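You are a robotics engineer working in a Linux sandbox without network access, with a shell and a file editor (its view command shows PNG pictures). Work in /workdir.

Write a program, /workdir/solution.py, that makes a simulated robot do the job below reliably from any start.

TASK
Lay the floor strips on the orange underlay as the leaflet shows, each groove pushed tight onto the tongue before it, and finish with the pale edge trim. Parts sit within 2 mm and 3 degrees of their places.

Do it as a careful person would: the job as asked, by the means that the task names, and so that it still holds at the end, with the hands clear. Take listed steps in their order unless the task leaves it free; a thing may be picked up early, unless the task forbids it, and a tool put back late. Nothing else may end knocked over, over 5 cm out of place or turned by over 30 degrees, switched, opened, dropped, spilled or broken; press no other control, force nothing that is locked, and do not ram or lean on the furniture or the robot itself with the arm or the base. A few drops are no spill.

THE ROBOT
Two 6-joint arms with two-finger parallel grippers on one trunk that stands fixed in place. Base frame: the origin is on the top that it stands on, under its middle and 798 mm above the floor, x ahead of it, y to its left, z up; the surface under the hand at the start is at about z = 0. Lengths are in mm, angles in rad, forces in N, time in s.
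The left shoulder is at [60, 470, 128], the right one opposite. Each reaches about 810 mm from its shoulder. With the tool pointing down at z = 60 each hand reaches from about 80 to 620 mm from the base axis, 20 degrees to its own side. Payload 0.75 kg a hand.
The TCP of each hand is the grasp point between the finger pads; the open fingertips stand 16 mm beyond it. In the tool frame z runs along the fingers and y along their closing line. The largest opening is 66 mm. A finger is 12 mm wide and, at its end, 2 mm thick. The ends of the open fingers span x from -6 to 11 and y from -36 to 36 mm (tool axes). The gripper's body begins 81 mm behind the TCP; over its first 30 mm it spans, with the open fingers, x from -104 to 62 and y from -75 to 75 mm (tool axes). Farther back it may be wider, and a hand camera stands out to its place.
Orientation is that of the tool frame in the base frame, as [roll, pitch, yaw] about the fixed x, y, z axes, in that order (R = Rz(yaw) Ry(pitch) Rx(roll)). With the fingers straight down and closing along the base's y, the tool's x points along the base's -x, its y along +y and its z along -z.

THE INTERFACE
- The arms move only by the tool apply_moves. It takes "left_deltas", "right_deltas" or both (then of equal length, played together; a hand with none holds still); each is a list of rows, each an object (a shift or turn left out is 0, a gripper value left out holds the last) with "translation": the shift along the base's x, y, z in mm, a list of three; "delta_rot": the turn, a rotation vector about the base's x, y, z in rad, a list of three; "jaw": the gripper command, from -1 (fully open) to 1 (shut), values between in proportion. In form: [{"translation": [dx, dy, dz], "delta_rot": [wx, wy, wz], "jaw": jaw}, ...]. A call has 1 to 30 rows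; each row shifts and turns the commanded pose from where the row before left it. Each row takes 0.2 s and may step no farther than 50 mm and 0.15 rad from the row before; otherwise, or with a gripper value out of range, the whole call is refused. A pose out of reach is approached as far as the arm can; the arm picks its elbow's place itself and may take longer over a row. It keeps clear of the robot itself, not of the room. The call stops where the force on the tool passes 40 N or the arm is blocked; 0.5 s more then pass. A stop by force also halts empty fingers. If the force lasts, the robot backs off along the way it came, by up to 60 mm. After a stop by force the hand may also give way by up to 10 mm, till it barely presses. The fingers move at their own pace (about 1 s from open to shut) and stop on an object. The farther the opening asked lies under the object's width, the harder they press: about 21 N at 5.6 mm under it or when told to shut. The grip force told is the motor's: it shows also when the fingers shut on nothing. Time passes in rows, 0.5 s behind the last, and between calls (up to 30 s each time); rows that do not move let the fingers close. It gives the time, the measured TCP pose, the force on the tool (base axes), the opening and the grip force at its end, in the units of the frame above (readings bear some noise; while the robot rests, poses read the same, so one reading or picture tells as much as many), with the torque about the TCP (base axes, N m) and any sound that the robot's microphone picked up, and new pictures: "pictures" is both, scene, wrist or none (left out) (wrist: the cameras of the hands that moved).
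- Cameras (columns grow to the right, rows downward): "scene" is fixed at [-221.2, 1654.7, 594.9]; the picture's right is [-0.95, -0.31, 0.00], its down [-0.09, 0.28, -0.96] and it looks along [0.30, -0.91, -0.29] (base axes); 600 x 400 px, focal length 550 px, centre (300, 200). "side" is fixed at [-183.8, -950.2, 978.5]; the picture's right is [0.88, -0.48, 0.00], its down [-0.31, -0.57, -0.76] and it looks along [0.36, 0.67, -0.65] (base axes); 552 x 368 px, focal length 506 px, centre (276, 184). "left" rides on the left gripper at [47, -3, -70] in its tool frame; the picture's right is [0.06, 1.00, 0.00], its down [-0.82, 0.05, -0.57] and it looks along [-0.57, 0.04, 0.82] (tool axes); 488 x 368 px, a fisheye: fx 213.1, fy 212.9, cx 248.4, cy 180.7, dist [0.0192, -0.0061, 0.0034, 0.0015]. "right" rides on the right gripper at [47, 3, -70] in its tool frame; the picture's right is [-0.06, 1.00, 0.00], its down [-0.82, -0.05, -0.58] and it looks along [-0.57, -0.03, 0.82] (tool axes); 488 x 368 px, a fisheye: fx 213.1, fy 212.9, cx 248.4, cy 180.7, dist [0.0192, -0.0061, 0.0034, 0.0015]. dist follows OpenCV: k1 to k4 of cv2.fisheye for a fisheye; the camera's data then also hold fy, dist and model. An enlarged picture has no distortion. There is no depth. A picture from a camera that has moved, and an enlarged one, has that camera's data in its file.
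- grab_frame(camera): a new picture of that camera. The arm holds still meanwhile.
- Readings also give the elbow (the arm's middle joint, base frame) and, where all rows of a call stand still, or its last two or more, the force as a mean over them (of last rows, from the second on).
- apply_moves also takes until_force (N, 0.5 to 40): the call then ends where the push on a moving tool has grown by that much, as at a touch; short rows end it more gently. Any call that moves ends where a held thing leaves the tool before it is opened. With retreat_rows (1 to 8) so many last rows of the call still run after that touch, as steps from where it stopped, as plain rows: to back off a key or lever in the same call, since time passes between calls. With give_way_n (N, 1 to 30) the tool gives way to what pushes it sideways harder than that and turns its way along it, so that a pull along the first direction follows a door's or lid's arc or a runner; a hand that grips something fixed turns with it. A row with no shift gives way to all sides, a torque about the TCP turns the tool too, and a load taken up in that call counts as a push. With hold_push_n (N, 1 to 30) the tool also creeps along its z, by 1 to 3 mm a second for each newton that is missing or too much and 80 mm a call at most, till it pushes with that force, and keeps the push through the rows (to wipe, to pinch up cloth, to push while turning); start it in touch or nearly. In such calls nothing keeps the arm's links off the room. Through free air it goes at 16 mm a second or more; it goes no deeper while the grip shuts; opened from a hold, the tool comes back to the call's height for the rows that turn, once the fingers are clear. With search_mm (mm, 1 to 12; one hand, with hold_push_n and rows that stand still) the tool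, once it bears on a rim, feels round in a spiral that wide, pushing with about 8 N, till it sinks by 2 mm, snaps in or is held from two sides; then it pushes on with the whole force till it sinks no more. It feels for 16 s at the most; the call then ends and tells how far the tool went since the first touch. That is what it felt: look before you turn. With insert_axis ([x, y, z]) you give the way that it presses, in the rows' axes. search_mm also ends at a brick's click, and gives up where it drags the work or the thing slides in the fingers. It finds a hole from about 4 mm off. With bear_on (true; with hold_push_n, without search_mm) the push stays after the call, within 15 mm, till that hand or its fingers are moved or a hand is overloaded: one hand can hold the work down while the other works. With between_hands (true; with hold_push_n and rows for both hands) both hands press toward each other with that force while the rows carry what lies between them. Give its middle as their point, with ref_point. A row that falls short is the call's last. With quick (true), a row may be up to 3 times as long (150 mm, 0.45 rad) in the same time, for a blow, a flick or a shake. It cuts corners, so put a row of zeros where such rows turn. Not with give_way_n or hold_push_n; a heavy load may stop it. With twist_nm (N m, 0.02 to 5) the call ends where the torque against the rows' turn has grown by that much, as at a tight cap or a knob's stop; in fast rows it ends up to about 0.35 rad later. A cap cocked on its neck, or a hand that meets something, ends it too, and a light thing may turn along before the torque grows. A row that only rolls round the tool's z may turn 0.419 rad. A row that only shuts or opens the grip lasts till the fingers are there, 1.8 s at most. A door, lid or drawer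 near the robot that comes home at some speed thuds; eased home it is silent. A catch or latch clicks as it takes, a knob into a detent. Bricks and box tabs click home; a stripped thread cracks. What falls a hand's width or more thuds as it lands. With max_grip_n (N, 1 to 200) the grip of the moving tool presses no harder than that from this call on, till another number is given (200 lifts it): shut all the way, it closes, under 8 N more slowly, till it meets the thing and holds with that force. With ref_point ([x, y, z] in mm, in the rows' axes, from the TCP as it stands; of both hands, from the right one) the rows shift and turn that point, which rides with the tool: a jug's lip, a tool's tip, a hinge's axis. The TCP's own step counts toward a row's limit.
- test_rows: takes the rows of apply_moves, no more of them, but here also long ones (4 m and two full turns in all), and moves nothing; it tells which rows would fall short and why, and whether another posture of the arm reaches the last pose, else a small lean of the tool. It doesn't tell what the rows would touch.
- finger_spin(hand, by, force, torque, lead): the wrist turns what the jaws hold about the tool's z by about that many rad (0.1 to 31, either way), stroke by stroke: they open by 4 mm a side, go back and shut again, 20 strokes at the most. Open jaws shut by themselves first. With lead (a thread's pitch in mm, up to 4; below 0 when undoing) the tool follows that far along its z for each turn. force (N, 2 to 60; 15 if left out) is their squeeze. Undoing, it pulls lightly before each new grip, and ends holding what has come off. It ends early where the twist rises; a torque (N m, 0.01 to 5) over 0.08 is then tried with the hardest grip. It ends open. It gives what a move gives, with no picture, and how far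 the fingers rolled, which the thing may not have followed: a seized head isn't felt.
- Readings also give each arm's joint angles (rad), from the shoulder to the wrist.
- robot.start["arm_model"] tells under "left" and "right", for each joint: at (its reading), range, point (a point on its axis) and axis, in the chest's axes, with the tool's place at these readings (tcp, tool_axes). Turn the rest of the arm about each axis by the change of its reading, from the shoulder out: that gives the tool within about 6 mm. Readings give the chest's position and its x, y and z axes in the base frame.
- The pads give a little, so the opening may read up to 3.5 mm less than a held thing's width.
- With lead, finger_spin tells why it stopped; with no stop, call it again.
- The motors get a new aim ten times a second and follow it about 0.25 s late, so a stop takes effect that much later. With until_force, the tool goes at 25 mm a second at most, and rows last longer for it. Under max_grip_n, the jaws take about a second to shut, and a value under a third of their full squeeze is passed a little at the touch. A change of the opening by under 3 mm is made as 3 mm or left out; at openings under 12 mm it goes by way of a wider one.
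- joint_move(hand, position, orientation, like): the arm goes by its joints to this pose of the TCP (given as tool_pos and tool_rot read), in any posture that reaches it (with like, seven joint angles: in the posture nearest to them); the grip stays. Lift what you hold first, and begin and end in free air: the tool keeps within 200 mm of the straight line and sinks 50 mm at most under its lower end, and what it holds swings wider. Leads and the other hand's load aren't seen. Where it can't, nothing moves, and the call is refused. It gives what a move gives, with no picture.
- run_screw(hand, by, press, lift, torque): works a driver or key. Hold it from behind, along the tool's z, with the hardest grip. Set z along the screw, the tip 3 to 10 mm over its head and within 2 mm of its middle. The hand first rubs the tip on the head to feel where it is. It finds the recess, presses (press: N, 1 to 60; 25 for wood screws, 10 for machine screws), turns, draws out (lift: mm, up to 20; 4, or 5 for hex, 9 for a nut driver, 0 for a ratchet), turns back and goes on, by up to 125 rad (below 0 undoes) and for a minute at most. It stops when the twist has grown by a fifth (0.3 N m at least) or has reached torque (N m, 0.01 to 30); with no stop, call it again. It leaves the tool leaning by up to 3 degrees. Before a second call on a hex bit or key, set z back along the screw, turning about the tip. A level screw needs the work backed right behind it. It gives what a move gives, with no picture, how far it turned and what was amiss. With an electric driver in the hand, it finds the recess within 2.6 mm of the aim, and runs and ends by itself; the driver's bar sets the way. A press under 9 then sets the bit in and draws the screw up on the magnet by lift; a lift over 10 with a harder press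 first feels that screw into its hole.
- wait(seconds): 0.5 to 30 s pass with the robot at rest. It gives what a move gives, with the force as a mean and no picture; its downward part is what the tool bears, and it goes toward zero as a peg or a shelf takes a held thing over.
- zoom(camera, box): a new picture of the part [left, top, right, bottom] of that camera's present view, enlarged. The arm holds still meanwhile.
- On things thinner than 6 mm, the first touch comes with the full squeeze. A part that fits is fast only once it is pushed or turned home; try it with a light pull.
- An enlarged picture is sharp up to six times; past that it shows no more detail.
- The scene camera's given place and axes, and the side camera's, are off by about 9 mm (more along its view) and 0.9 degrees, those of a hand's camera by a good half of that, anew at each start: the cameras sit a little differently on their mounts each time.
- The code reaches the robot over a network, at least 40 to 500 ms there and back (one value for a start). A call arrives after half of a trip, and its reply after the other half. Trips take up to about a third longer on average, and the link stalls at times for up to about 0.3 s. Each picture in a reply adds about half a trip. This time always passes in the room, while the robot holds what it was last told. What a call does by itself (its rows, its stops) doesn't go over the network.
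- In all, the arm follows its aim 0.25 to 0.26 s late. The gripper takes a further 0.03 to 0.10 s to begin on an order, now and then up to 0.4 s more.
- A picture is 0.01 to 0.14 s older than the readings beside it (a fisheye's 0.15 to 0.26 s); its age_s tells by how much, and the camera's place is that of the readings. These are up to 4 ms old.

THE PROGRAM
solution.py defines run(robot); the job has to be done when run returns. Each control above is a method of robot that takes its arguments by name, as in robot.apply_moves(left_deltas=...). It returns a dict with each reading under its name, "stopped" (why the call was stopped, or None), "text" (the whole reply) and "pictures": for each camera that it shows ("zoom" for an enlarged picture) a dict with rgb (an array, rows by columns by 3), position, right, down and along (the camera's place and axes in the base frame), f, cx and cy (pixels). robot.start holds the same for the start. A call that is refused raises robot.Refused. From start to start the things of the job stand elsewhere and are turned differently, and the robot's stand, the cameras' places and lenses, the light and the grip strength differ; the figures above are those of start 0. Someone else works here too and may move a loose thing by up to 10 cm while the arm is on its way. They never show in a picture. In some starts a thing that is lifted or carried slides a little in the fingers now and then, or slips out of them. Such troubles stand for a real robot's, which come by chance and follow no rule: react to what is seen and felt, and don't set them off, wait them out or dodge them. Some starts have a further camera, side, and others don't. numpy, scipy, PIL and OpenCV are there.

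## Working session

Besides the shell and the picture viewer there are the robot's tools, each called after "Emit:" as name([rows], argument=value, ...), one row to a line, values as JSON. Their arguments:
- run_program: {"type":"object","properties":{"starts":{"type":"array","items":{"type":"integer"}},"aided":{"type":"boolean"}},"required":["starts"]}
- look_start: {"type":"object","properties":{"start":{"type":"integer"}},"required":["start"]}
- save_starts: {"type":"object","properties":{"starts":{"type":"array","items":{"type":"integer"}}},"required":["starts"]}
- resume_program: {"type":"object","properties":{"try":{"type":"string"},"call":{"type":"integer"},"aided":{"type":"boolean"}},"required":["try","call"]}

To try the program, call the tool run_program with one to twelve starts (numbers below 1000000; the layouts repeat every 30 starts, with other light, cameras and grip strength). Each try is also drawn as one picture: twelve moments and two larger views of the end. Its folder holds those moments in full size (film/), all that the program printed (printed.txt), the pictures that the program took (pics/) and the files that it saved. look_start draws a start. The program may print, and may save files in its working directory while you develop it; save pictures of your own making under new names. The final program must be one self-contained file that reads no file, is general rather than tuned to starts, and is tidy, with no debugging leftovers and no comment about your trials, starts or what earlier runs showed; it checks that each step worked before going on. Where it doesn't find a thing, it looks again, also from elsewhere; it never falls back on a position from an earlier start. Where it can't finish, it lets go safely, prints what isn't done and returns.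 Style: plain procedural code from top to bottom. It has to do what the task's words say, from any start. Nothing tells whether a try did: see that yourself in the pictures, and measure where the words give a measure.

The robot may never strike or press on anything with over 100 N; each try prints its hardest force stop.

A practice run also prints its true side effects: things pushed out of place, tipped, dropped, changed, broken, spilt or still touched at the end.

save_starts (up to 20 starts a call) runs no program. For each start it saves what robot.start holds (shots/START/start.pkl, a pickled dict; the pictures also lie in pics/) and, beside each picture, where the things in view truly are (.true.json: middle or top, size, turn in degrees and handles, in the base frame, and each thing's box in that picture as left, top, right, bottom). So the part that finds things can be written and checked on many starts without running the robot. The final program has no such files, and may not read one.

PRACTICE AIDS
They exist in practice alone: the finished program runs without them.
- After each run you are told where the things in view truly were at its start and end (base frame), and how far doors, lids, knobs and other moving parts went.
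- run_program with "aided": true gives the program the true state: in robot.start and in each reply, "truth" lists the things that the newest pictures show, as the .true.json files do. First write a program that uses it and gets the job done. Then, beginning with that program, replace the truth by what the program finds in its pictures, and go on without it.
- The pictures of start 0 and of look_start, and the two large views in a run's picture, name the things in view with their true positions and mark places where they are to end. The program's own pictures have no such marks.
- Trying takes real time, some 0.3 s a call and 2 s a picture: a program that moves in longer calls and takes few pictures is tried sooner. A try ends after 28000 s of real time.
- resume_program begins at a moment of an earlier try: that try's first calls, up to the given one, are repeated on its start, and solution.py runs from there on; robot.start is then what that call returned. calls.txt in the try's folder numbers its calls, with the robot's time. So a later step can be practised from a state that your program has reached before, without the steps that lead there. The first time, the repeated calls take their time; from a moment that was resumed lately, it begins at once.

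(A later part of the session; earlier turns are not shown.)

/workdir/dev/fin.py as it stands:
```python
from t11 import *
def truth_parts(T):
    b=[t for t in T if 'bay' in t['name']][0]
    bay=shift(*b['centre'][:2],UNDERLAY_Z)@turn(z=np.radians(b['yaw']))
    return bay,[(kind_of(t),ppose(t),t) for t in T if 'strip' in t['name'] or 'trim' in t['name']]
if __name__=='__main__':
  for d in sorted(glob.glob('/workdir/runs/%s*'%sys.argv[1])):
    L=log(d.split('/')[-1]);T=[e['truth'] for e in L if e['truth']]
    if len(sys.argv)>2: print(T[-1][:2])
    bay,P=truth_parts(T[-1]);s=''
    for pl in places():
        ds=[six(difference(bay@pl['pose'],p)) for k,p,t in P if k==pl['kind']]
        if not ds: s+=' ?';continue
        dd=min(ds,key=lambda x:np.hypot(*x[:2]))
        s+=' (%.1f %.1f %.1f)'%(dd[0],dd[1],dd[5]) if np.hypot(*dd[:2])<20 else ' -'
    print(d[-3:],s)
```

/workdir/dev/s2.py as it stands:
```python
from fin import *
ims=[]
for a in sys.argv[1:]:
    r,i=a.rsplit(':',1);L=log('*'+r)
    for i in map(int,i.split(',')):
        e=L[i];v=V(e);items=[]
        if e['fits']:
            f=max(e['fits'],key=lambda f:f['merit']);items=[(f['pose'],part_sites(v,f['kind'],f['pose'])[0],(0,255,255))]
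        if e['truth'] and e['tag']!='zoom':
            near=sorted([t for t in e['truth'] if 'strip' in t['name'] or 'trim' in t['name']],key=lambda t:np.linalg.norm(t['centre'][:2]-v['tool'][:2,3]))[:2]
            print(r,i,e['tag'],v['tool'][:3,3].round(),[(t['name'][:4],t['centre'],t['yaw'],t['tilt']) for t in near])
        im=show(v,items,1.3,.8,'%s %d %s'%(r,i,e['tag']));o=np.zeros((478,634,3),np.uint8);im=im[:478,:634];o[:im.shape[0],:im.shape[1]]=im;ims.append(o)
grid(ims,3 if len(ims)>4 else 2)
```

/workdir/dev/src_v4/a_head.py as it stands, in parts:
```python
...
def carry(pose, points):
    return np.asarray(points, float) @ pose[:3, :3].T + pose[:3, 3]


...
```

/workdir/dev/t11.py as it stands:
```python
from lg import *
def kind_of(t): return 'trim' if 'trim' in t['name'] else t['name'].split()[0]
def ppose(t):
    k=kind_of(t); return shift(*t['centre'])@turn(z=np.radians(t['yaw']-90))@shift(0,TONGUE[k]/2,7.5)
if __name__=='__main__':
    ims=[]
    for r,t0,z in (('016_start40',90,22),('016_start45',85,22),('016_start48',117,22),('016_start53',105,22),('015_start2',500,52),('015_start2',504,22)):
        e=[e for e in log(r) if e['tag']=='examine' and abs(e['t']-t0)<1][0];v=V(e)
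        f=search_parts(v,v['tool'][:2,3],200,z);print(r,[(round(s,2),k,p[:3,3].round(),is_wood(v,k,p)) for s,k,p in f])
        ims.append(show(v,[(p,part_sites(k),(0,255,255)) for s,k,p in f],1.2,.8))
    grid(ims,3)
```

```bash
cd /workdir; sed -n '/^t7[45][0-9].* plan/,/^t9[0-9][0-9] lay/p' runs/025_start205/out.txt | grep -v "      \. " | cut -c1-170 | head -50;  sed -n '/^t7[34][0-9].* plan/,/END/p' runs/025_start207/out.txt | grep -v "      \. " | cut -c1-170 | head -30
```

```text
t747  plan {long [310.8 -433.7 25.9 y-153] s1.00} {long [0.0 -65.5 15.0 y0]} -> (right [-0.0 -2.5 2.0 y180] None) #491 v85 cpu0
t762  pick right {long [310.8 -433.7 25.9 y-153] s1.00} [-0.0 -2.5 2.0 y180] -> [-0.3 -2.5 5.1 y180] #498 v86 cpu0
t767   hover right {long [0.0 -65.5 15.0 y0]} [-0.3 -2.5 5.1 y180] [6.0 -83.5 20.0 y0] -> [-1.6 -1.0 2.4 y-179] #501 v87 cpu2
t767   insert right {long [0.0 -65.5 15.0 y0]} [-1.6 -1.0 2.4 y-179] -> False #501 v87 cpu0
t770   hover right {long [0.0 -65.5 15.0 y0]} [-1.6 -1.0 2.4 y-179] [6.0 -83.5 20.0 y0] -> [-1.8 -1.1 2.4 y-179] #503 v88 cpu2
t770   insert right {long [0.0 -65.5 15.0 y0]} [-1.8 -1.1 2.4 y-179] -> False #503 v88 cpu0
t774   hover right {long [0.0 -65.5 15.0 y0]} [-1.8 -1.1 2.4 y-179] [6.0 -83.5 20.0 y0] -> [-1.9 -1.1 2.5 y-179] #505 v89 cpu2
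t774   insert right {long [0.0 -65.5 15.0 y0]} [-1.9 -1.1 2.5 y-179] -> False #505 v89 cpu0
t778    hover right {long [0.0 -65.5 15.0 y0]} [-1.9 -1.1 2.5 y-179] [80.0 0.0 30.0 y0] -> [-1.7 -1.0 2.9 y-179] #507 v90 cpu0
t785   rest right {long [0.0 -65.5 15.0 y0]} [-1.9 -1.1 2.5 y-179] [80.0 0.0 30.0 y0] -> [357.4 -108.1 62.0 y-90] #511 v90 cpu0
t785  bring right {long [310.8 -433.7 25.9 y-153] s1.00} {long [0.0 -65.5 15.0 y0]} [-0.3 -2.5 5.1 y180] None -> False #511 v90 cpu6
t787  plan {long [357.4 -108.1 62.0 y-90] s1.00} {long [0.0 -65.5 15.0 y0]} -> (right [-0.0 -2.5 2.0 y180] None) #513 v91 cpu0
t799  pick right {long [357.4 -108.1 62.0 y-90] s1.00} [-0.0 -2.5 2.0 y180] -> [-0.2 -2.5 -0.2 y180] #523 v92 cpu0
t802   hover right {long [0.0 -65.5 15.0 y0]} [-0.2 -2.5 -0.2 y180] [6.0 -83.5 20.0 y0] -> [-0.8 -2.3 0.4 y-179] #526 v93 cpu2
t813   insert right {long [0.0 -65.5 15.0 y0]} [-0.8 -2.3 0.4 y-179] -> True #534 v93 cpu0
t817  bring right {long [357.4 -108.1 62.0 y-90] s1.00} {long [0.0 -65.5 15.0 y0]} [-0.2 -2.5 -0.2 y180] None -> True #536 v93 cpu2
t818  look_back right {long [272.0 -27.7 47.0 y-90] s1.00} -> True #538 v94 cpu0
t833   push {long [0.0 -65.5 15.0 y0]} 0.00 16.17 1 -> None #550 v94 cpu0
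t836    widest_gap {long [0.0 -65.5 15.0 y0]} 75 -> (0.16 18.33 { }) #553 v95 cpu0
t836   seam_gap {long [0.0 -65.5 15.0 y0]} {long [273.8 -27.3 49.1 y-90] s1.00} -> (0.16 18.33) #553 v95 cpu0
t836  push_home {long [0.0 -65.5 15.0 y0]} {long [273.8 -27.3 49.1 y-90] s1.00} -> 0.16 #553 v95 cpu0
t836 lay {long [0.0 -65.5 15.0 y0]} -> True #553 v95 cpu11
t843   tongue_side { } {short [329.8 402.8 25.5 y-88] s1.00} -> True #557 v97 cpu0
t843   is_upside_down { } {short [330.2 402.8 25.8 y-89] s1.00} -> False #557 v97 cpu0
t843  examine {short [327.5 404.6 24.3 y93] s0.72} -> True #557 v97 cpu2
t843  plan {short [330.2 402.8 25.8 y-89] s1.00} {short [105.0 -65.5 15.0 y0]} -> (left [-4.7 -2.5 2.5 y-0] None) #557 v97 cpu0
t857  pick left {short [330.2 402.8 25.8 y-89] s1.00} [-4.7 -2.5 2.5 y-0] -> [-4.6 -2.5 -2.1 y-0] #567 v98 cpu0
t863   hover left {short [105.0 -65.5 15.0 y0]} [-4.6 -2.5 -2.1 y-0] [111.0 -83.5 23.8 y0] -> [-1.0 -2.5 0.9 y0] #570 v99 cpu0
t863   insert left {short [105.0 -65.5 15.0 y0]} [-1.0 -2.5 0.9 y0] -> False #570 v99 cpu0
t865   hover left {short [105.0 -65.5 15.0 y0]} [-1.0 -2.5 0.9 y0] [111.0 -83.5 23.8 y0] -> [-1.5 -2.5 0.5 y-0] #572 v100 cpu0
t865   insert left {short [105.0 -65.5 15.0 y0]} [-1.5 -2.5 0.5 y-0] -> False #572 v100 cpu0
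t866   hover left {short [105.0 -65.5 15.0 y0]} [-1.5 -2.5 0.5 y-0] [111.0 -83.5 23.8 y0] -> [-0.9 -2.9 0.6 y-0] #574 v101 cpu0
t866   insert left {short [105.0 -65.5 15.0 y0]} [-0.9 -2.9 0.6 y-0] -> False #574 v101 cpu0
t869    hover left {short [105.0 -65.5 15.0 y0]} [-0.9 -2.9 0.6 y-0] [-80.0 0.0 30.0 y0] -> [0.1 -3.0 1.5 y-0] #576 v102 cpu0
t875   rest left {short [105.0 -65.5 15.0 y0]} [-0.9 -2.9 0.6 y-0] [-80.0 0.0 30.0 y0] -> [356.0 52.0 62.0 y-91] #580 v102 cpu0
t875  bring left {short [330.2 402.8 25.8 y-89] s1.00} {short [105.0 -65.5 15.0 y0]} [-4.6 -2.5 -2.1 y-0] None -> False #580 v102 cpu1
t881  plan {short [356.0 52.0 62.0 y-91] s1.00} {short [105.0 -65.5 15.0 y0]} -> (right [4.7 -2.5 2.5 y-0] None) #582 v103 cpu0
t895  pick right {short [356.0 52.0 62.0 y-91] s1.00} [4.7 -2.5 2.5 y-0] -> [1.9 -2.5 3.4 y-0] #591 v104 cpu0
t898   hover right {short [105.0 -65.5 15.0 y0]} [1.9 -2.5 3.4 y-0] [111.0 -83.5 23.8 y0] -> [1.5 -3.4 2.5 y0] #594 v105 cpu0
t907   insert right {short [105.0 -65.5 15.0 y0]} [1.5 -3.4 2.5 y0] -> True #601 v105 cpu0
t911  bring right {short [356.0 52.0 62.0 y-91] s1.00} {short [105.0 -65.5 15.0 y0]} [1.9 -2.5 3.4 y-0] None -> True #603 v105 cpu0
t912  look_back right {short [272.6 -131.8 47.0 y-90] s1.00} -> True #605 v106 cpu0
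t929   push {short [105.0 -65.5 15.0 y0]} 0.00 17.07 1 -> None #616 v106 cpu0
t933    widest_gap {short [105.0 -65.5 15.0 y0]} 75 -> (0.15 -20.00 { }) #619 v107 cpu0
t933   seam_gap {short [105.0 -65.5 15.0 y0]} {short [273.5 -131.9 49.3 y-90] s1.00} -> (0.15 -20.00) #619 v107 cpu0
t933  push_home {short [105.0 -65.5 15.0 y0]} {short [273.5 -131.9 49.3 y-90] s1.00} -> 0.15 #619 v107 cpu0
t933 lay {short [105.0 -65.5 15.0 y0]} -> True #619 v107 cpu5
t745  plan {trim [373.9 172.6 28.7 y180] s1.00} {trim [0.0 -102.0 15.0 y0]} -> (left [-0.0 0.0 2.0 y180] None) #513 v85 cpu0
t756  pick left {trim [373.9 172.6 28.7 y180] s1.00} [-0.0 0.0 2.0 y180] -> [-0.6 0.0 -1.0 y180] #522 v86 cpu0
t759   hover left {trim [0.0 -102.0 15.0 y0]} [-0.6 0.0 -1.0 y180] [6.0 -120.0 22.5 y0] -> [-0.8 -1.4 0.2 y-180] #525 v87 cpu1
t759   insert left {trim [0.0 -102.0 15.0 y0]} [-0.8 -1.4 0.2 y-180] -> False #525 v87 cpu0
t762   hover left {trim [0.0 -102.0 15.0 y0]} [-0.8 -1.4 0.2 y-180] [6.0 -120.0 22.5 y0] -> [1.1 0.1 -0.5 y-180] #527 v88 cpu1
t762   insert left {trim [0.0 -102.0 15.0 y0]} [1.1 0.1 -0.5 y-180] -> False #527 v88 cpu0
t764   hover left {trim [0.0 -102.0 15.0 y0]} [1.1 0.1 -0.5 y-180] [6.0 -120.0 22.5 y0] -> [1.8 -0.0 -0.8 y-179] #529 v89 cpu1
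t764   insert left {trim [0.0 -102.0 15.0 y0]} [1.8 -0.0 -0.8 y-179] -> False #529 v89 cpu0
t766    hover left {trim [0.0 -102.0 15.0 y0]} [1.8 -0.0 -0.8 y-179] [0.0 -60.0 30.0 y0] -> [2.9 0.0 -0.9 y-180] #531 v90 cpu0
t772   rest left {trim [0.0 -102.0 15.0 y0]} [1.8 -0.0 -0.8 y-179] [0.0 -60.0 30.0 y0] -> [328.1 27.9 62.0 y165] #535 v90 cpu0
t772  bring left {trim [373.9 172.6 28.7 y180] s1.00} {trim [0.0 -102.0 15.0 y0]} [-0.6 0.0 -1.0 y180] None -> False #535 v90 cpu2
t774  plan {trim [328.1 27.9 62.0 y165] s1.00} {trim [0.0 -102.0 15.0 y0]} -> (left [-0.0 0.0 2.0 y180] None) #537 v91 cpu0
t783  pick left {trim [328.1 27.9 62.0 y165] s1.00} [-0.0 0.0 2.0 y180] -> [1.8 0.0 -0.5 y180] #545 v92 cpu0
t785   hover left {trim [0.0 -102.0 15.0 y0]} [1.8 0.0 -0.5 y180] [6.0 -120.0 22.5 y0] -> [1.0 1.0 0.8 y180] #548 v93 cpu1
t797   insert left {trim [0.0 -102.0 15.0 y0]} [1.0 1.0 0.8 y180] -> True #558 v93 cpu0
t800  bring left {trim [328.1 27.9 62.0 y165] s1.00} {trim [0.0 -102.0 15.0 y0]} [1.8 0.0 -0.5 y180] None -> True #560 v93 cpu1
t801  look_back left {trim [345.3 82.7 47.0 y165] s1.00} -> True #562 v94 cpu0
t815   push {trim [0.0 -102.0 15.0 y0]} 0.00 16.74 1 -> None #573 v94 cpu0
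t820    widest_gap {trim [0.0 -102.0 15.0 y0]} 75 -> (0.12 -125.00 { }) #578 v96 cpu0
t820   seam_gap {trim [0.0 -102.0 15.0 y0]} {trim [344.8 81.6 49.7 y165] s1.00} -> (0.12 -125.00) #578 v96 cpu0
t820  push_home {trim [0.0 -102.0 15.0 y0]} {trim [344.8 81.6 49.7 y165] s1.00} -> 0.12 #578 v96 cpu0
t820 lay {trim [0.0 -102.0 15.0 y0]} -> True #578 v96 cpu6
t831  widest_gap {trim [0.0 78.0 15.0 y0]} -> (0.23 -106.67 { }) #583 v98 cpu0
t836  widest_gap {trim [0.0 33.0 15.0 y0]} -> (0.19 51.67 { }) #587 v100 cpu0
t840  widest_gap {trim [0.0 -12.0 15.0 y0]} -> (0.13 -15.00 { }) #591 v102 cpu0
t844  widest_gap {trim [0.0 -57.0 15.0 y0]} -> (0.12 -70.00 { }) #595 v104 cpu0
t856  widest_gap {trim [0.0 -102.0 15.0 y0]} -> (0.13 -125.00 { }) #600 v106 cpu0
t856 tighten -> () #600 v106 cpu1
t860 END cpu 65.245502725
```

```bash
cd /workdir; grep -B12 -m1 "t767   insert" runs/025_start205/out.txt | cut -c1-120;  grep -B22 -m1 "t863   insert" runs/025_start205/out.txt | cut -c1-120; grep -B12 -m1 "t759   insert" runs/025_start207/out.txt | cut -c1-120; sed -n '/^t1[3-5][0-9] lay/,/^t2[0-9][0-9] *bring/p' runs/025_start327/out.txt | cut -c1-150 | head -120
```

```text
t762  pick right {long [310.8 -433.7 25.9 y-153] s1.00} [-0.0 -2.5 2.0 y180] -> [-0.3 -2.5 5.1 y180] #498 v86 cpu0
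t767       . fit [ 0.9 -0.2  1.9 -0.6  1.1 -0.7] s0.57 m19.3 True
t767       . fit [ 1.8  0.1  2.3 -0.6  8.7 -0.3] s0.63 m17.5 True
t767       . fit [ 0.3  0.   2.5 -1.  -7.7 -0.6] s0.63 m17.9 True
t767       . fit [ 2.3  0.   1.8 -0.5 18.  -0.5] s0.62 m16.0 True
t767       . fit [ -0.3  -0.4   1.6  -0.7 -15.5  -1. ] s0.49 m13.5 True
t767       . fit [ 4.7  0.7  2.8 -0.9 29.1 -1.2] s0.69 m15.4 True
t767       . fit [ -0.5   0.7   4.6  -1.1 -22.3  -1.5] s0.27 m8.5 True
t767       . fit [ 1.3  0.4  2.3 -7.2  0.7 -0.9] s0.70 m24.1 True
t767       . fit [ 0.6 -0.9  2.9 11.6  0.  -0.4] s0.48 m16.3 True
t767       . bay [ 0.  0. -0.] False
t767   hover right {long [0.0 -65.5 15.0 y0]} [-0.3 -2.5 5.1 y180] [6.0 -83.5 20.0 y0] -> [-1.6 -1.0 2.4 y-179] #501 v87
t767   insert right {long [0.0 -65.5 15.0 y0]} [-1.6 -1.0 2.4 y-179] -> False #501 v87 cpu0
t843  plan {short [330.2 402.8 25.8 y-89] s1.00} {short [105.0 -65.5 15.0 y0]} -> (left [-4.7 -2.5 2.5 y-0] None) #557 v
t847       . l f [327.2 411.4  98. ] err [ 0.2 -0.5  1.3] [0.1 0.2 0.1] F [1.5 0.3 1.7] op 61.9
t849       . l f [327.2 411.4  54.3] err [ 1.5 -0.3 -0.6] [-0.4  0.3  0.2] F [-0.3  0.4  3. ] op 61.9
t849       . fit [-0.8 -0.5  1.4  0.1 -0.2 -0.1] s0.49 m15.4 True
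t851       . l f [326.9 409.7  35.8] err [ 1.3  0.4 -1. ] [-0.3  0.3 -0.1] F [-0.8  0.8  2.6] op 61.9
t852       . l T [327.  409.3  32.8] err [ 1.5  0.1 -0.3] [ 0.1 -0.1  0. ] F [-0.4  0.9  2.2] op 61.9
t853       . l T [327.  409.   30.8] err [-0.1  0.2 -0.6] [-0.1 -0.1 -0.1] F [-0.9  0.3  2.7] op 61.9
t854       . l T [327.1 408.8  28.8] err [ 0.3  0.4 -0.4] [-0.1 -0.1 -0.2] F [-0.   0.2  2.7] op 61.9
t854       . l T [327.1 408.5  26.9] err [0.5 0.8 0.1] [-0.  -0.1 -0.3] F [-0.2 -0.4  3.3] op 61.9
t856       . l T [327.1 408.2  24.9] err [0.5 0.4 0.3] [ 0.1 -0.1 -0.3] F [-0.3  0.4  2.7] op 61.9
t857  pick left {short [330.2 402.8 25.8 y-89] s1.00} [-4.7 -2.5 2.5 y-0] -> [-4.6 -2.5 -2.1 y-0] #567 v98 cpu0
t863       . fit [-3.5 -0.  -2.9  0.  -5.4 -0.1] s0.55 m10.0 False
t863       . fit [-1.5 -0.1 -7.7  0.2  0.4 -0. ] s0.48 m7.4 False
t863       . fit [-2.4  0.2 -2.6 -0.2  3.  -0.1] s0.55 m12.1 False
t863       . fit [-0.1 -0.2 -7.2 -0.1 -0.4 -0.3] s0.40 m7.3 False
t863       . fit [-1.3  0.2 -2.3 -0.4 11.1  0.1] s0.56 m9.5 False
t863       . fit [ 1.  -0.9 -3.8  0.1  0.7 -0.3] s0.25 m7.2 False
t863       . fit [-0.6  0.2 -2.7 -0.3 19.6  0.1] s0.55 m7.1 False
t863       . fit [-3.8  0.2 -1.1 -0.7  0.4  0.8] s0.32 m3.1 False
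t863       . fit [-3.5  1.1 -1.   0.5 -0.8 -1.4] s0.36 m3.2 False
t863       . bay [-1.2  0.2  0.2] True
t863   hover left {short [105.0 -65.5 15.0 y0]} [-4.6 -2.5 -2.1 y-0] [111.0 -83.5 23.8 y0] -> [-1.0 -2.5 0.9 y0] #570 v9
t863   insert left {short [105.0 -65.5 15.0 y0]} [-1.0 -2.5 0.9 y0] -> False #570 v99 cpu0
t756  pick left {trim [373.9 172.6 28.7 y180] s1.00} [-0.0 0.0 2.0 y180] -> [-0.6 0.0 -1.0 y180] #522 v86 cpu0
t759       . fit [ 0.  -0.1 -0.9  0.3 -0.3 -0.4] s0.55 m22.4 True
t759       . fit [-0.8 -0.1 -0.8 -0.2  8.3 -0.3] s0.55 m19.2 True
t759       . fit [-1.9 -0.1 -0.8 -0.  -8.7 -0.4] s0.55 m17.5 True
t759       . fit [-0.2 -0.6  1.4 -0.   2.5 -3.7] s0.14 m-0.1 False
t759       . fit [ -2.6   0.3  -2.6   0.2 -14.5   0.2] s0.23 m11.0 True
t759       . fit [ 0.1 -0.  -0.2 -0.1  0.1  3.1] s0.17 m-0.8 False
t759       . fit [ -0.2   0.4  -1.8  -0.3 -21.9   0.2] s0.23 m10.2 True
t759       . fit [-1.2  1.9  0.5 -1.1 -0.3 -0.4] s0.51 m18.5 True
t759       . fit [ 0.2 -0.8 -1.5  1.9 -0.1 -0.3] s0.52 m27.1 True
t759       . bay [-0.  0.  0.] False
t759   hover left {trim [0.0 -102.0 15.0 y0]} [-0.6 0.0 -1.0 y180] [6.0 -120.0 22.5 y0] -> [-0.8 -1.4 0.2 y-180] #525 v8
t759   insert left {trim [0.0 -102.0 15.0 y0]} [-0.8 -1.4 0.2 y-180] -> False #525 v87 cpu0
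t147 lay {long [-70.0 69.5 15.0 y0]} -> True #99 v23 cpu3
t149       . fit [ 0.1 -0.1  0.2  0.2  0.2 -0. ] s0.78 m37.6 True
t149       . fit [-0.2 -0.   0.2 -0.1 -0.4  0.2] s0.76 m29.6 True
t149       . fit [ 0.8 10.2  0.1 -0.2 -2.   0.4] s0.47 m9.4 True
t149       . fit [-0.  -6.1  0.2 -0.1  0.3 -0. ] s0.19 m5.9 False
t149   tongue_side { } {long [466.3 -248.5 25.3 y-179] s1.00} -> True #102 v25 cpu0
t149   is_upside_down { } {long [465.6 -258.6 25.6 y-179] s1.00} -> False #102 v25 cpu0
t149  examine {long [465.6 -247.0 23.4 y-179] s0.84} -> True #102 v25 cpu2
t149  plan {long [465.6 -258.6 25.6 y-179] s1.00} {long [70.0 69.5 15.0 y0]} -> (right [-0.0 -2.5 2.0 y180] None) #102 v25 cpu0
t152       . r f [ 466.2 -256.2   98. ] err [-0.6 -0.5 -1.2] [ 0.  -0.1  0.3] F [-5.1 -5.8 -0.1] op 61.5
t154       . r f [ 466.2 -256.2   54.6] err [1.2 1.  0.6] [ 0.2  0.2 -0.1] F [-1.7 -0.7  2.2] op 61.5
t154       . fit [ 0.7  0.   0.1  0.4  0.2 -0.2] s0.19 m14.8 True
t155       . r f [ 465.  -256.1   34.7] err [ 0.9  1.7 -0.5] [ 0.2  0.  -0.3] F [-1.2 -0.4  2.7] op 61.5
t156       . r T [ 465.  -256.1   31.7] err [ 0.2  0.1 -0.3] [-0.1  0.   0.2] F [-2.4 -0.4  2.4] op 61.5
t157       . r T [ 464.9 -256.2   29.7] err [ 0.3 -0.   0.1] [-0.1  0.   0.2] F [-0.9 -1.2  2.1] op 61.5
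t157       . r T [ 464.9 -256.2   27.7] err [0.2 0.1 0.2] [-0.1  0.   0.2] F [-0.9 -1.5  2. ] op 61.5
t158       . r T [ 464.9 -256.2   25.7] err [0.6 0.  0.7] [-0.1  0.   0.2] F [-2.4 -0.8  2.2] op 61.5
t159       . r T [ 464.8 -256.2   23.7] err [0.8 0.5 1. ] [-0.1  0.2  0.2] F [-1.8 -0.7 10.5] op 61.3
t160  pick right {long [465.6 -258.6 25.6 y-179] s1.00} [-0.0 -2.5 2.0 y180] -> [-0.7 -2.5 -0.9 y180] #112 v26 cpu0
t165       . fit [ 3.2  1.   1.5  0.2 -1.7 -0.3] s0.23 m10.3 True
t165       . fit [-1.7  1.3  3.2  0.   4.5  0.1] s0.31 m7.9 True
t165       . fit [-3.7  0.3 -1.5  0.3 -1.9 -2.9] s0.32 m4.7 False
t165       . fit [ 1.1 -0.4  0.7 -0.2  3.   1.5] s0.16 m3.0 False
t165       . fit [-5.4  1.6 -3.5  0.3 -4.6 -0.6] s0.34 m1.5 False
t165       . fit [-1.5 -0.1  2.3 -0.5 16.2  0. ] s0.22 m0.4 False
t165       . fit [ -4.3   0.9  -1.5   0.4 -22.3  -0.3] s0.16 m-0.6 False
t165       . fit [-2.3  2.4  1.6  0.7 -0.1 -0.6] s0.21 m3.1 False
t165       . fit [ 2.4 -0.6  1.6  7.4 -2.2 -0.8] s0.20 m4.2 True
t165       . bay [-1.1  0.9  0.1] True
t165   hover right {long [70.0 69.5 15.0 y0]} [-0.7 -2.5 -0.9 y180] [76.0 51.5 23.8 y0] -> [-4.0 -3.5 -2.3 y-180] #115 v27 cpu0
t166       . r f [230.2 -58.6  71.2] err [-0.2  1.  -0.7] [-0.4  0.  -0. ] F [-0.2 -2.1  1.6] op 49.2
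t167       . r f [230.2 -58.6  53.2] err [-0.4  0.2  0.8] [-0.   0.   0.1] F [-0.9 -1.6  3.9] op 49.2
t168       . r T [234.1 -59.6  53.2] err [1.3 0.2 0.7] [0.  0.  0.1] F [2.1 4.5 0.5] op 49.2
t169       . r T [236.  -60.2  53.2] err [ 0.3 -0.2  1.4] [0.1 0.  0.1] F [ 1.   6.1 -2.2] op 49.2
t170       . r T [237.9 -60.7  53.2] err [ 0.6 -1.1  2.3] [0.3 0.  0.1] F [ 1.3  5.3 -2.1] op 49.2
t170       . r T [239.9 -61.2  53.2] err [-0.2 -0.8  2.3] [0.3 0.1 0.1] F [-0.1  6.  -2.2] op 49.2
t171       . r T [241.8 -61.8  53.2] err [ 0.1 -1.6  3.7] [0.4 0.1 0.2] F [ 1.9  6.6 -0.6] op 49.2
t172       . r T [243.7 -62.3  53.2] err [-0.3 -1.5  3.9] [0.4 0.1 0.2] F [ 1.1  7.5 -1. ] op 49.2
t173       . r T [245.6 -62.9  53.2] err [-0.1 -1.3  4.1] [0.4 0.1 0.2] F [ 1.1  7.1 -0.5] op 49.2
t174       . r T [247.6 -63.4  53.2] err [-0.7 -1.9  3.2] [0.4 0.1 0.2] F [ 1.2  7.1 -1.2] op 49.2
t174   insert right {long [70.0 69.5 15.0 y0]} [-4.0 -3.5 -2.3 y-180] -> False #125 v27 cpu0
t176       . fit [ 3.3  1.   6.2  0.5  1.3 -0.6] s0.22 m5.1 False
t176       . fit [-1.8  2.4  8.6  0.   8.3  1. ] s0.50 m3.5 True
t176       . fit [-7.4  0.  -1.7 -0.1  0.9 -0.4] s0.46 m11.0 True
t176       . fit [ 0.5 -0.2 -0.3 -0.1  1.5  6.1] s0.13 m-0.3 False
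t176       . fit [-7.1  0.  -3.5  0.8 -6.5 -0.8] s0.48 m7.2 True
t176       . fit [ 0.2  0.2  0.7 -0.  -0.9  9.3] s0.14 m-1.3 False
t176       . fit [-0.8 -0.8 -2.5  0.  -8.7 -0.1] s0.17 m-2.0 False
t176       . fit [ 0.5  0.8  1.2 -2.4  1.6  0.3] s0.11 m-2.0 False
t176       . fit [-4.4 -0.3  8.3  1.4  0.6  0.1] s0.35 m2.0 False
t176       . bay [0.5 0.8 0.1] True
t176   hover right {long [70.0 69.5 15.0 y0]} [-4.0 -3.5 -2.3 y-180] [76.0 51.5 23.8 y0] -> [2.3 -3.5 -0.6 y-179] #128 v28 cpu0
t178       . r f [223.7 -57.7  73.3] err [-0.9 -0.3 -1.1] [ 0.   0.2 -0.2] F [ 0.2 -1.7  1. ] op 49.2
t179       . r f [223.7 -57.7  55.3] err [-0.6 -0.7  0.9] [ 0.2  0.2 -0. ] F [-1.2 -1.3  3.5] op 49.2
t180       . r T [227.5 -58.8  55.3] err [-0.3 -0.7  0.2] [-0.3 -0.   0.1] F [1.4 4.4 0.8] op 49.2
t181       . r T [229.5 -59.3  55.3] err [-0.4 -1.1  0.2] [-0.1  0.1 -0. ] F [ 1.5  4.  -1.2] op 49.2
t182       . r T [231.4 -59.9  55.3] err [ 0.1 -1.4  0.5] [-0.1  0.1  0. ] F [ 1.4  3.7 -0.4] op 49.2
t182       . r T [233.3 -60.4  55.3] err [ 1.3 -1.1  0.7] [0.  0.1 0. ] F [ 1.7  4.  -1.3] op 49.2
t183       . r T [235.2 -60.9  55.3] err [ 1.5 -1.2  0.6] [0.2 0.1 0.1] F [ 2.2  4.9 -0.6] op 49.2
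t184       . r T [237.2 -61.5  55.3] err [ 2.  -1.4  0.9] [ 0.1  0.1 -0.1] F [0.9 2.6 0.3] op 49.2
t185       . r T [239.1 -62.   55.3] err [ 1.5 -1.2  0.9] [ 0.2  0.1 -0. ] F [1.7 4.8 0.4] op 49.2
t186       . r T [241.  -62.5  55.3] err [ 2.  -1.   1.2] [ 0.3  0.1 -0. ] F [ 3.1  3.3 -0.5] op 49.2
t186       . r T [243.  -63.1  55.3] err [ 1.8 -0.6  1.4] [0.3 0.1 0.1] F [2.7 4.  0.7] op 49.2
t186   insert right {long [70.0 69.5 15.0 y0]} [2.3 -3.5 -0.6 y-179] -> False #139 v28 cpu0
t189       . fit [-0.5  1.1  3.5  0.4  3.1  1.1] s0.47 m10.9 True
t189       . fit [ 0.4  0.7  5.5  0.3 12.1  0.8] s0.49 m7.9 True
t189       . fit [-1.3 -0.3  0.3  0.4 -0.9 -0.2] s0.21 m11.2 True
t189       . fit [-1.5 -0.3  0.1 -0.5  6.1  7.2] s0.20 m3.0 False
t189       . fit [-2.4 -0.3 -6.2  0.2 -1.4 -1.1] s0.36 m6.0 False
t189       . fit [-2.4 -0.5  0.8 -0.1  1.3 12.1] s0.13 m1.1 False
t189       . fit [-2.2 -0.2 -6.2  0.2 -9.  -0.9] s0.34 m1.7 False
t189       . fit [-0.9 -0.   1.1  1.3  0.6  0.1] s0.26 m4.5 False
t189       . fit [-1.2 -0.6  2.   1.   2.2  0.4] s0.32 m4.8 False
t189       . bay [-0.3 -0.4 -0. ] True
t189   hover right {long [70.0 69.5 15.0 y0]} [2.3 -3.5 -0.6 y-179] [76.0 51.5 23.8 y0] -> [2.9 -4.7 -3.9 y180] #142 v29 cpu0
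t190       . r f [223.7 -56.   70. ] err [-0.7  0.8 -0.9] [ 0.1  0.1 -0. ] F [ 1.1 -3.   2.2] op 49.2
t192       . r f [223.7 -56.   52. ] err [ 0.3 -0.3  0.5] [-0.2 -0.1 -0.2] F [-0.4 -1.1  3.7] op 49.2
t192       . r T [227.5 -57.1  52. ] err [ 1.1 -0.1 -0.4] [-0.1 -0.2  0.1] F [3.  4.9 0.8] op 49.2
t193       . r T [229.4 -57.6  52. ] err [ 0.4 -0.3  0.3] [ 0.1 -0.1  0.2] F [ 2.1  5.9 -1.6] op 49.2
t194       . r T [231.4 -58.1  52. ] err [ 1.3 -0.3  0.2] [ 0.1 -0.1  0.2] F [ 2.3  4.9 -0.1] op 49.2
t195       . r T [233.3 -58.7  52. ] err [ 1.5 -0.3  0.3] [ 0.2 -0.1  0.1] F [ 3.4  6.  -0.1] op 49.2
t195       . r T [235.2 -59.2  52. ] err [ 1.5 -0.1  0.7] [ 0.3 -0.1  0.1] F [2.4 5.  0.7] op 49.2
t196       . r T [237.2 -59.7  52. ] err [ 0.8 -0.2  1.2] [ 0.3 -0.1  0.1] F [ 2.7  6.4 -0.4] op 49.2
t197       . r T [239.1 -60.3  52. ] err [-0.  -0.3  1.7] [0.4 0.  0.1] F [ 1.6  6.7 -2.1] op 49.2
t198       . r T [241.  -60.8  52. ] err [ 0.5 -0.2  1.7] [0.4 0.  0. ] F [2.  4.3 0.2] op 49.2
t198       . r T [242.9 -61.3  52. ] err [ 1.3 -0.1  1.9] [0.4 0.  0. ] F [3.4 6.  0. ] op 49.2
t198   insert right {long [70.0 69.5 15.0 y0]} [2.9 -4.7 -3.9 y180] -> False #153 v29 cpu0
t206       . fit [0.2 0.6 5.1 0.3 0.5 0.9] s0.36 m4.7 False
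t206       . fit [-1.2  0.5  1.9 -0.2  0.1  7.3] s0.18 m1.8 False
t206       . fit [-2.  -0.4 -1.3  0.1  0.6 -0.7] s0.52 m17.7 True
t206       . fit [-0.  -0.2 12.3 -0.   0.2 -0.1] s0.21 m-3.6 False
t206       . fit [-1.8 -1.2 -4.4 -0.5 -5.6 -1.6] s0.34 m9.1 True
t206       . fit [-0.6  0.5  1.4 -0.  -0.1  0.3] s0.13 m-5.1 False
t206       . fit [-5.1 -0.5 -1.2 -0.4  0.4 -0.1] s0.29 m2.1 False
t206       . fit [-0.8  0.1 -0.5 -0.2  0.1  0.2] s0.21 m3.1 False
t206       . fit [ 1.6 -0.9  2.3 -0.6 -0.  -0.3] s0.23 m-0.9 False
t206       . bay [ 1.6 -1.3 -0.2] True
t206    hover right {long [70.0 69.5 15.0 y0]} [2.9 -4.7 -3.9 y180] [0.0 -30.0 15.0 y180] -> [3.9 -4.3 -2.9 y-180] #156 v30 cpu0
t208       . r f [321.9  -6.6  56.1] err [ 2.4  0.3 -1. ] [ 0.1  0.1 -0.1] F [-0.1 -3.4  1.9] op 49.2
t209       . r T [321.9  -6.6  42.6] err [ 1.4 -1.7  7.7] [-0.5 -0.2 -0.2] F [ 2.8 -0.1 15.3] op 49.2
t212       . r f [321.   -4.6  80.3] err [0.5 0.3 1.3] [-0.1  0.1  0.3] F [-0.2  0.8 -3.7] op 58.2
t212   rest right {long [70.0 69.5 15.0 y0]} [2.9 -4.7 -3.9 y180] [0.0 -30.0 15.0 y180] -> [318.4 0.6 47.0 y-15] #160 v30 cpu0
t212  bring right {long [465.6 -258.6 25.6 y-179] s1.00} {long [70.0 69.5 15.0 y0]} [-0.7 -2.5 -0.9 y180] None -> False #160 v30 cpu2
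```

```bash
cd /workdir/dev; python3 -W ignore s2.py 025_start327:24,25,26,27,28,31
```

```text
025_start327 24 examine [ 469. -246.   98.] [('long', [477.0, -246.0, 17.0], -88.0, 0), ('long', [460.0, -323.0, 17.0], -92.0, 0)]
025_start327 26 pick [ 467. -255.   55.] [('long', [506.0, -251.0, 17.0], -88.0, 0), ('long', [460.0, -323.0, 17.0], -92.0, 0)]
025_start327 27 hover [224. -59.  98.] [('long', [262.0, -69.0, 88.0], -106.0, 2), ('long', [356.0, -112.0, 40.0], -105.0, 0)]
025_start327 28 hover [231. -60.  97.] [('long', [268.0, -70.0, 94.0], -106.0, 8), ('long', [356.0, -112.0, 40.0], -105.0, 0)]
025_start327 31 lay [318.  -8. 181.] [('long', [273.0, 10.0, 40.0], 74.0, 0), ('long', [357.0, -112.0, 40.0], -105.0, 0)]
```

View /workdir/v1.png

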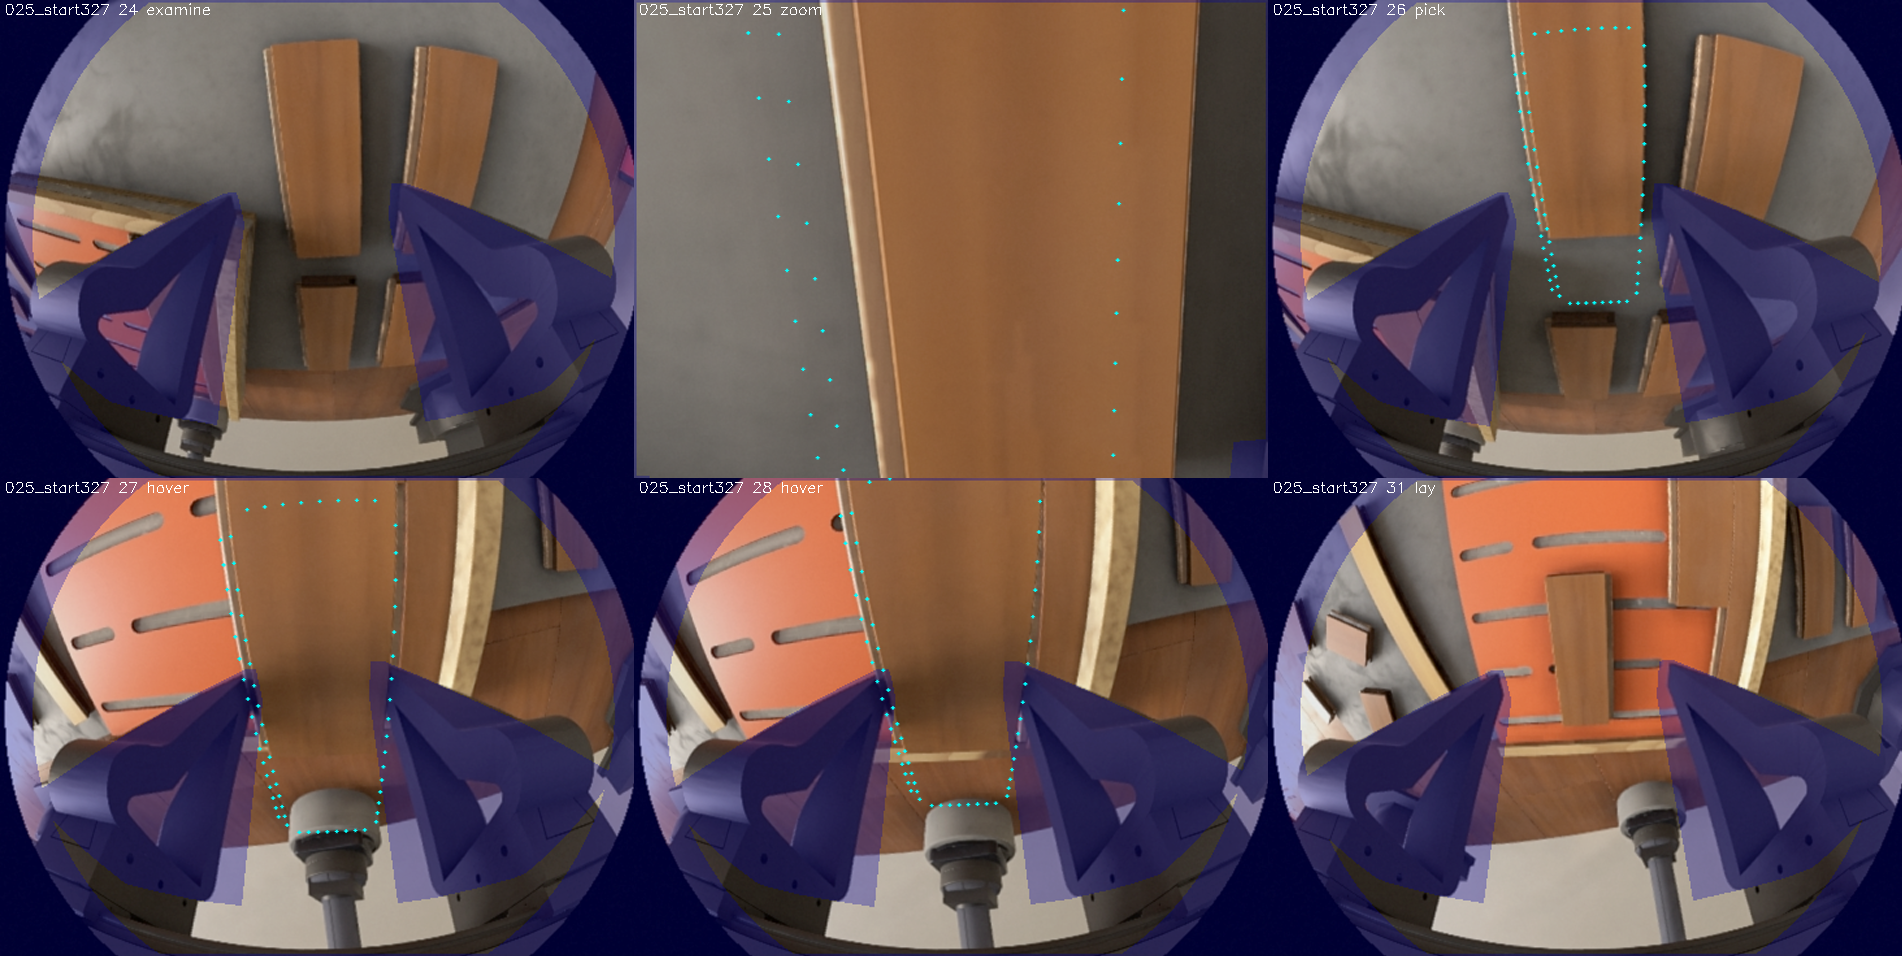

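```bash
cd /workdir/dev; cat > g6.py <<'E'
from fin import *
P=[];H=[]
for d in sorted(glob.glob('/workdir/runs/02[0-5]*')):
    try: L=log(d.split('/')[-1])
    except Exception: continue
    for i,e in enumerate(L):
        if not e['fits'] or not e['truth'] or e['tag'] not in('pick','hover'): continue
        f=e['fits'][0];T=[t for t in e['truth'] if ('strip' in t['name'] or 'trim' in t['name']) and kind_of(t)==f['kind']]
        if not T: continue
        c=carry(f['pose'],(0,0,-7.5));t=min(T,key=lambda t:np.linalg.norm(t['centre']-c))
        if e['tag']=='pick' and d>'/workdir/runs/024': P.append((f['score'],f['pinned'],d[-12:],i,f['kind'],(t['centre']-c).round()))
        if e['tag']=='hover' and len(e['fits'])==9:
            m=[f['merit'] for f in e['fits']];best=max(e['fits'],key=lambda f:f['merit'])
            m=np.array(m)-[0,2.5,2.5,2.5,2.5,2.5,2.5,4,4];k=m.argmax()
            rel=np.linalg.inv(e['fits'][k]['pose'])@e['view']['tool']
            tilt=np.degrees(np.arccos(e['fits'][k]['pose'][2,2]))
            if k>=7 or abs(rel[2,1])>.1 or abs(tilt-t['tilt'])>6: print(d[-12:],i,f['kind'],'k',k,'roll %.2f'%rel[2,1],'lead %.1f'%(m[k]-m[0]),'fit tilt %.0f true'%tilt,t['tilt'],'plain tilt %.0f'%np.degrees(np.arccos(e['fits'][0]['pose'][2,2])))
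            H.append(k)
P.sort(key=lambda p:p[0])
for p in P[:25]: print('%.2f'%p[0],*p[1:])
print(len(P),len(H),np.bincount(H))
E
python3 -W ignore g6.py
```

```text
022_start163 143 long k 0 roll -0.00 lead 0.0 fit tilt 1 true 8 plain tilt 1
022_start163 144 long k 0 roll -0.02 lead 0.0 fit tilt 1 true 7 plain tilt 1
025_start205 87 long k 7 roll -0.15 lead 0.8 fit tilt 9 true 6 plain tilt 1
025_start205 88 long k 0 roll -0.16 lead 0.0 fit tilt 0 true 3 plain tilt 0
025_start205 89 long k 0 roll -0.15 lead 0.0 fit tilt 0 true 3 plain tilt 0
025_start205 90 long k 0 roll -0.15 lead 0.0 fit tilt 1 true 3 plain tilt 1
025_start207 87 trim k 8 roll 0.24 lead 0.7 fit tilt 14 true 2 plain tilt 2
025_start207 88 trim k 8 roll 0.13 lead 1.4 fit tilt 7 true 14 plain tilt 2
025_start207 89 trim k 0 roll 0.13 lead 0.0 fit tilt 2 true 7 plain tilt 2
025_start207 90 trim k 0 roll 0.12 lead 0.0 fit tilt 0 true 7 plain tilt 0
0.00 False 024_start263 32 short [ 54. -52.  -1.]
0.02 False 024_start240 46 long [  6. -71.  -2.]
0.07 False 025_start300 32 short [-43.  22.  -0.]
0.09 False 024_start205 83 long [-25.  58.  -3.]
0.11 False 025_start311 52 long [81. 27. -8.]
0.12 False 025_start205 45 short [-82.  30.  -2.]
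0.16 False 025_start327 32 long [-45.  10.  -1.]
0.18 False 024_start206 42 long [ 63. -35.  -5.]
0.19 True 025_start327 26 long [41.  8. -1.]
0.30 True 025_start205 104 short [-5. -1.  1.]
0.39 True 025_start207 71 long [-6.  4.  2.]
0.46 True 025_start251 75 long [-1. -1.  0.]
0.47 True 025_start205 20 long [-4. -1. -0.]
0.47 True 024_start242 72 long [2. 6. 2.]
0.49 True 025_start205 98 short [-8.  1. -4.]
0.50 True 024_start206 91 long [ 6.  2. -0.]
0.50 True 025_start316 71 long [ 1.  0. -0.]
0.51 True 025_start207 56 long [-5. -1. -0.]
0.51 True 024_start209 70 long [-0. -2. -0.]
0.52 True 025_start323 72 long [-5.  4.  0.]
0.53 True 024_start204 109 trim [ -5.  35. -22.]
0.53 False 024_start204 44 short [-13.   7.  -2.]
0.53 True 024_start206 46 long [ 9.  0. -2.]
0.53 True 025_start327 82 long [-5.  4.  2.]
0.54 True 024_start204 20 long [-2.  5. -2.]
345 713 [705   0   5   0   0   0   0   1   2]
```

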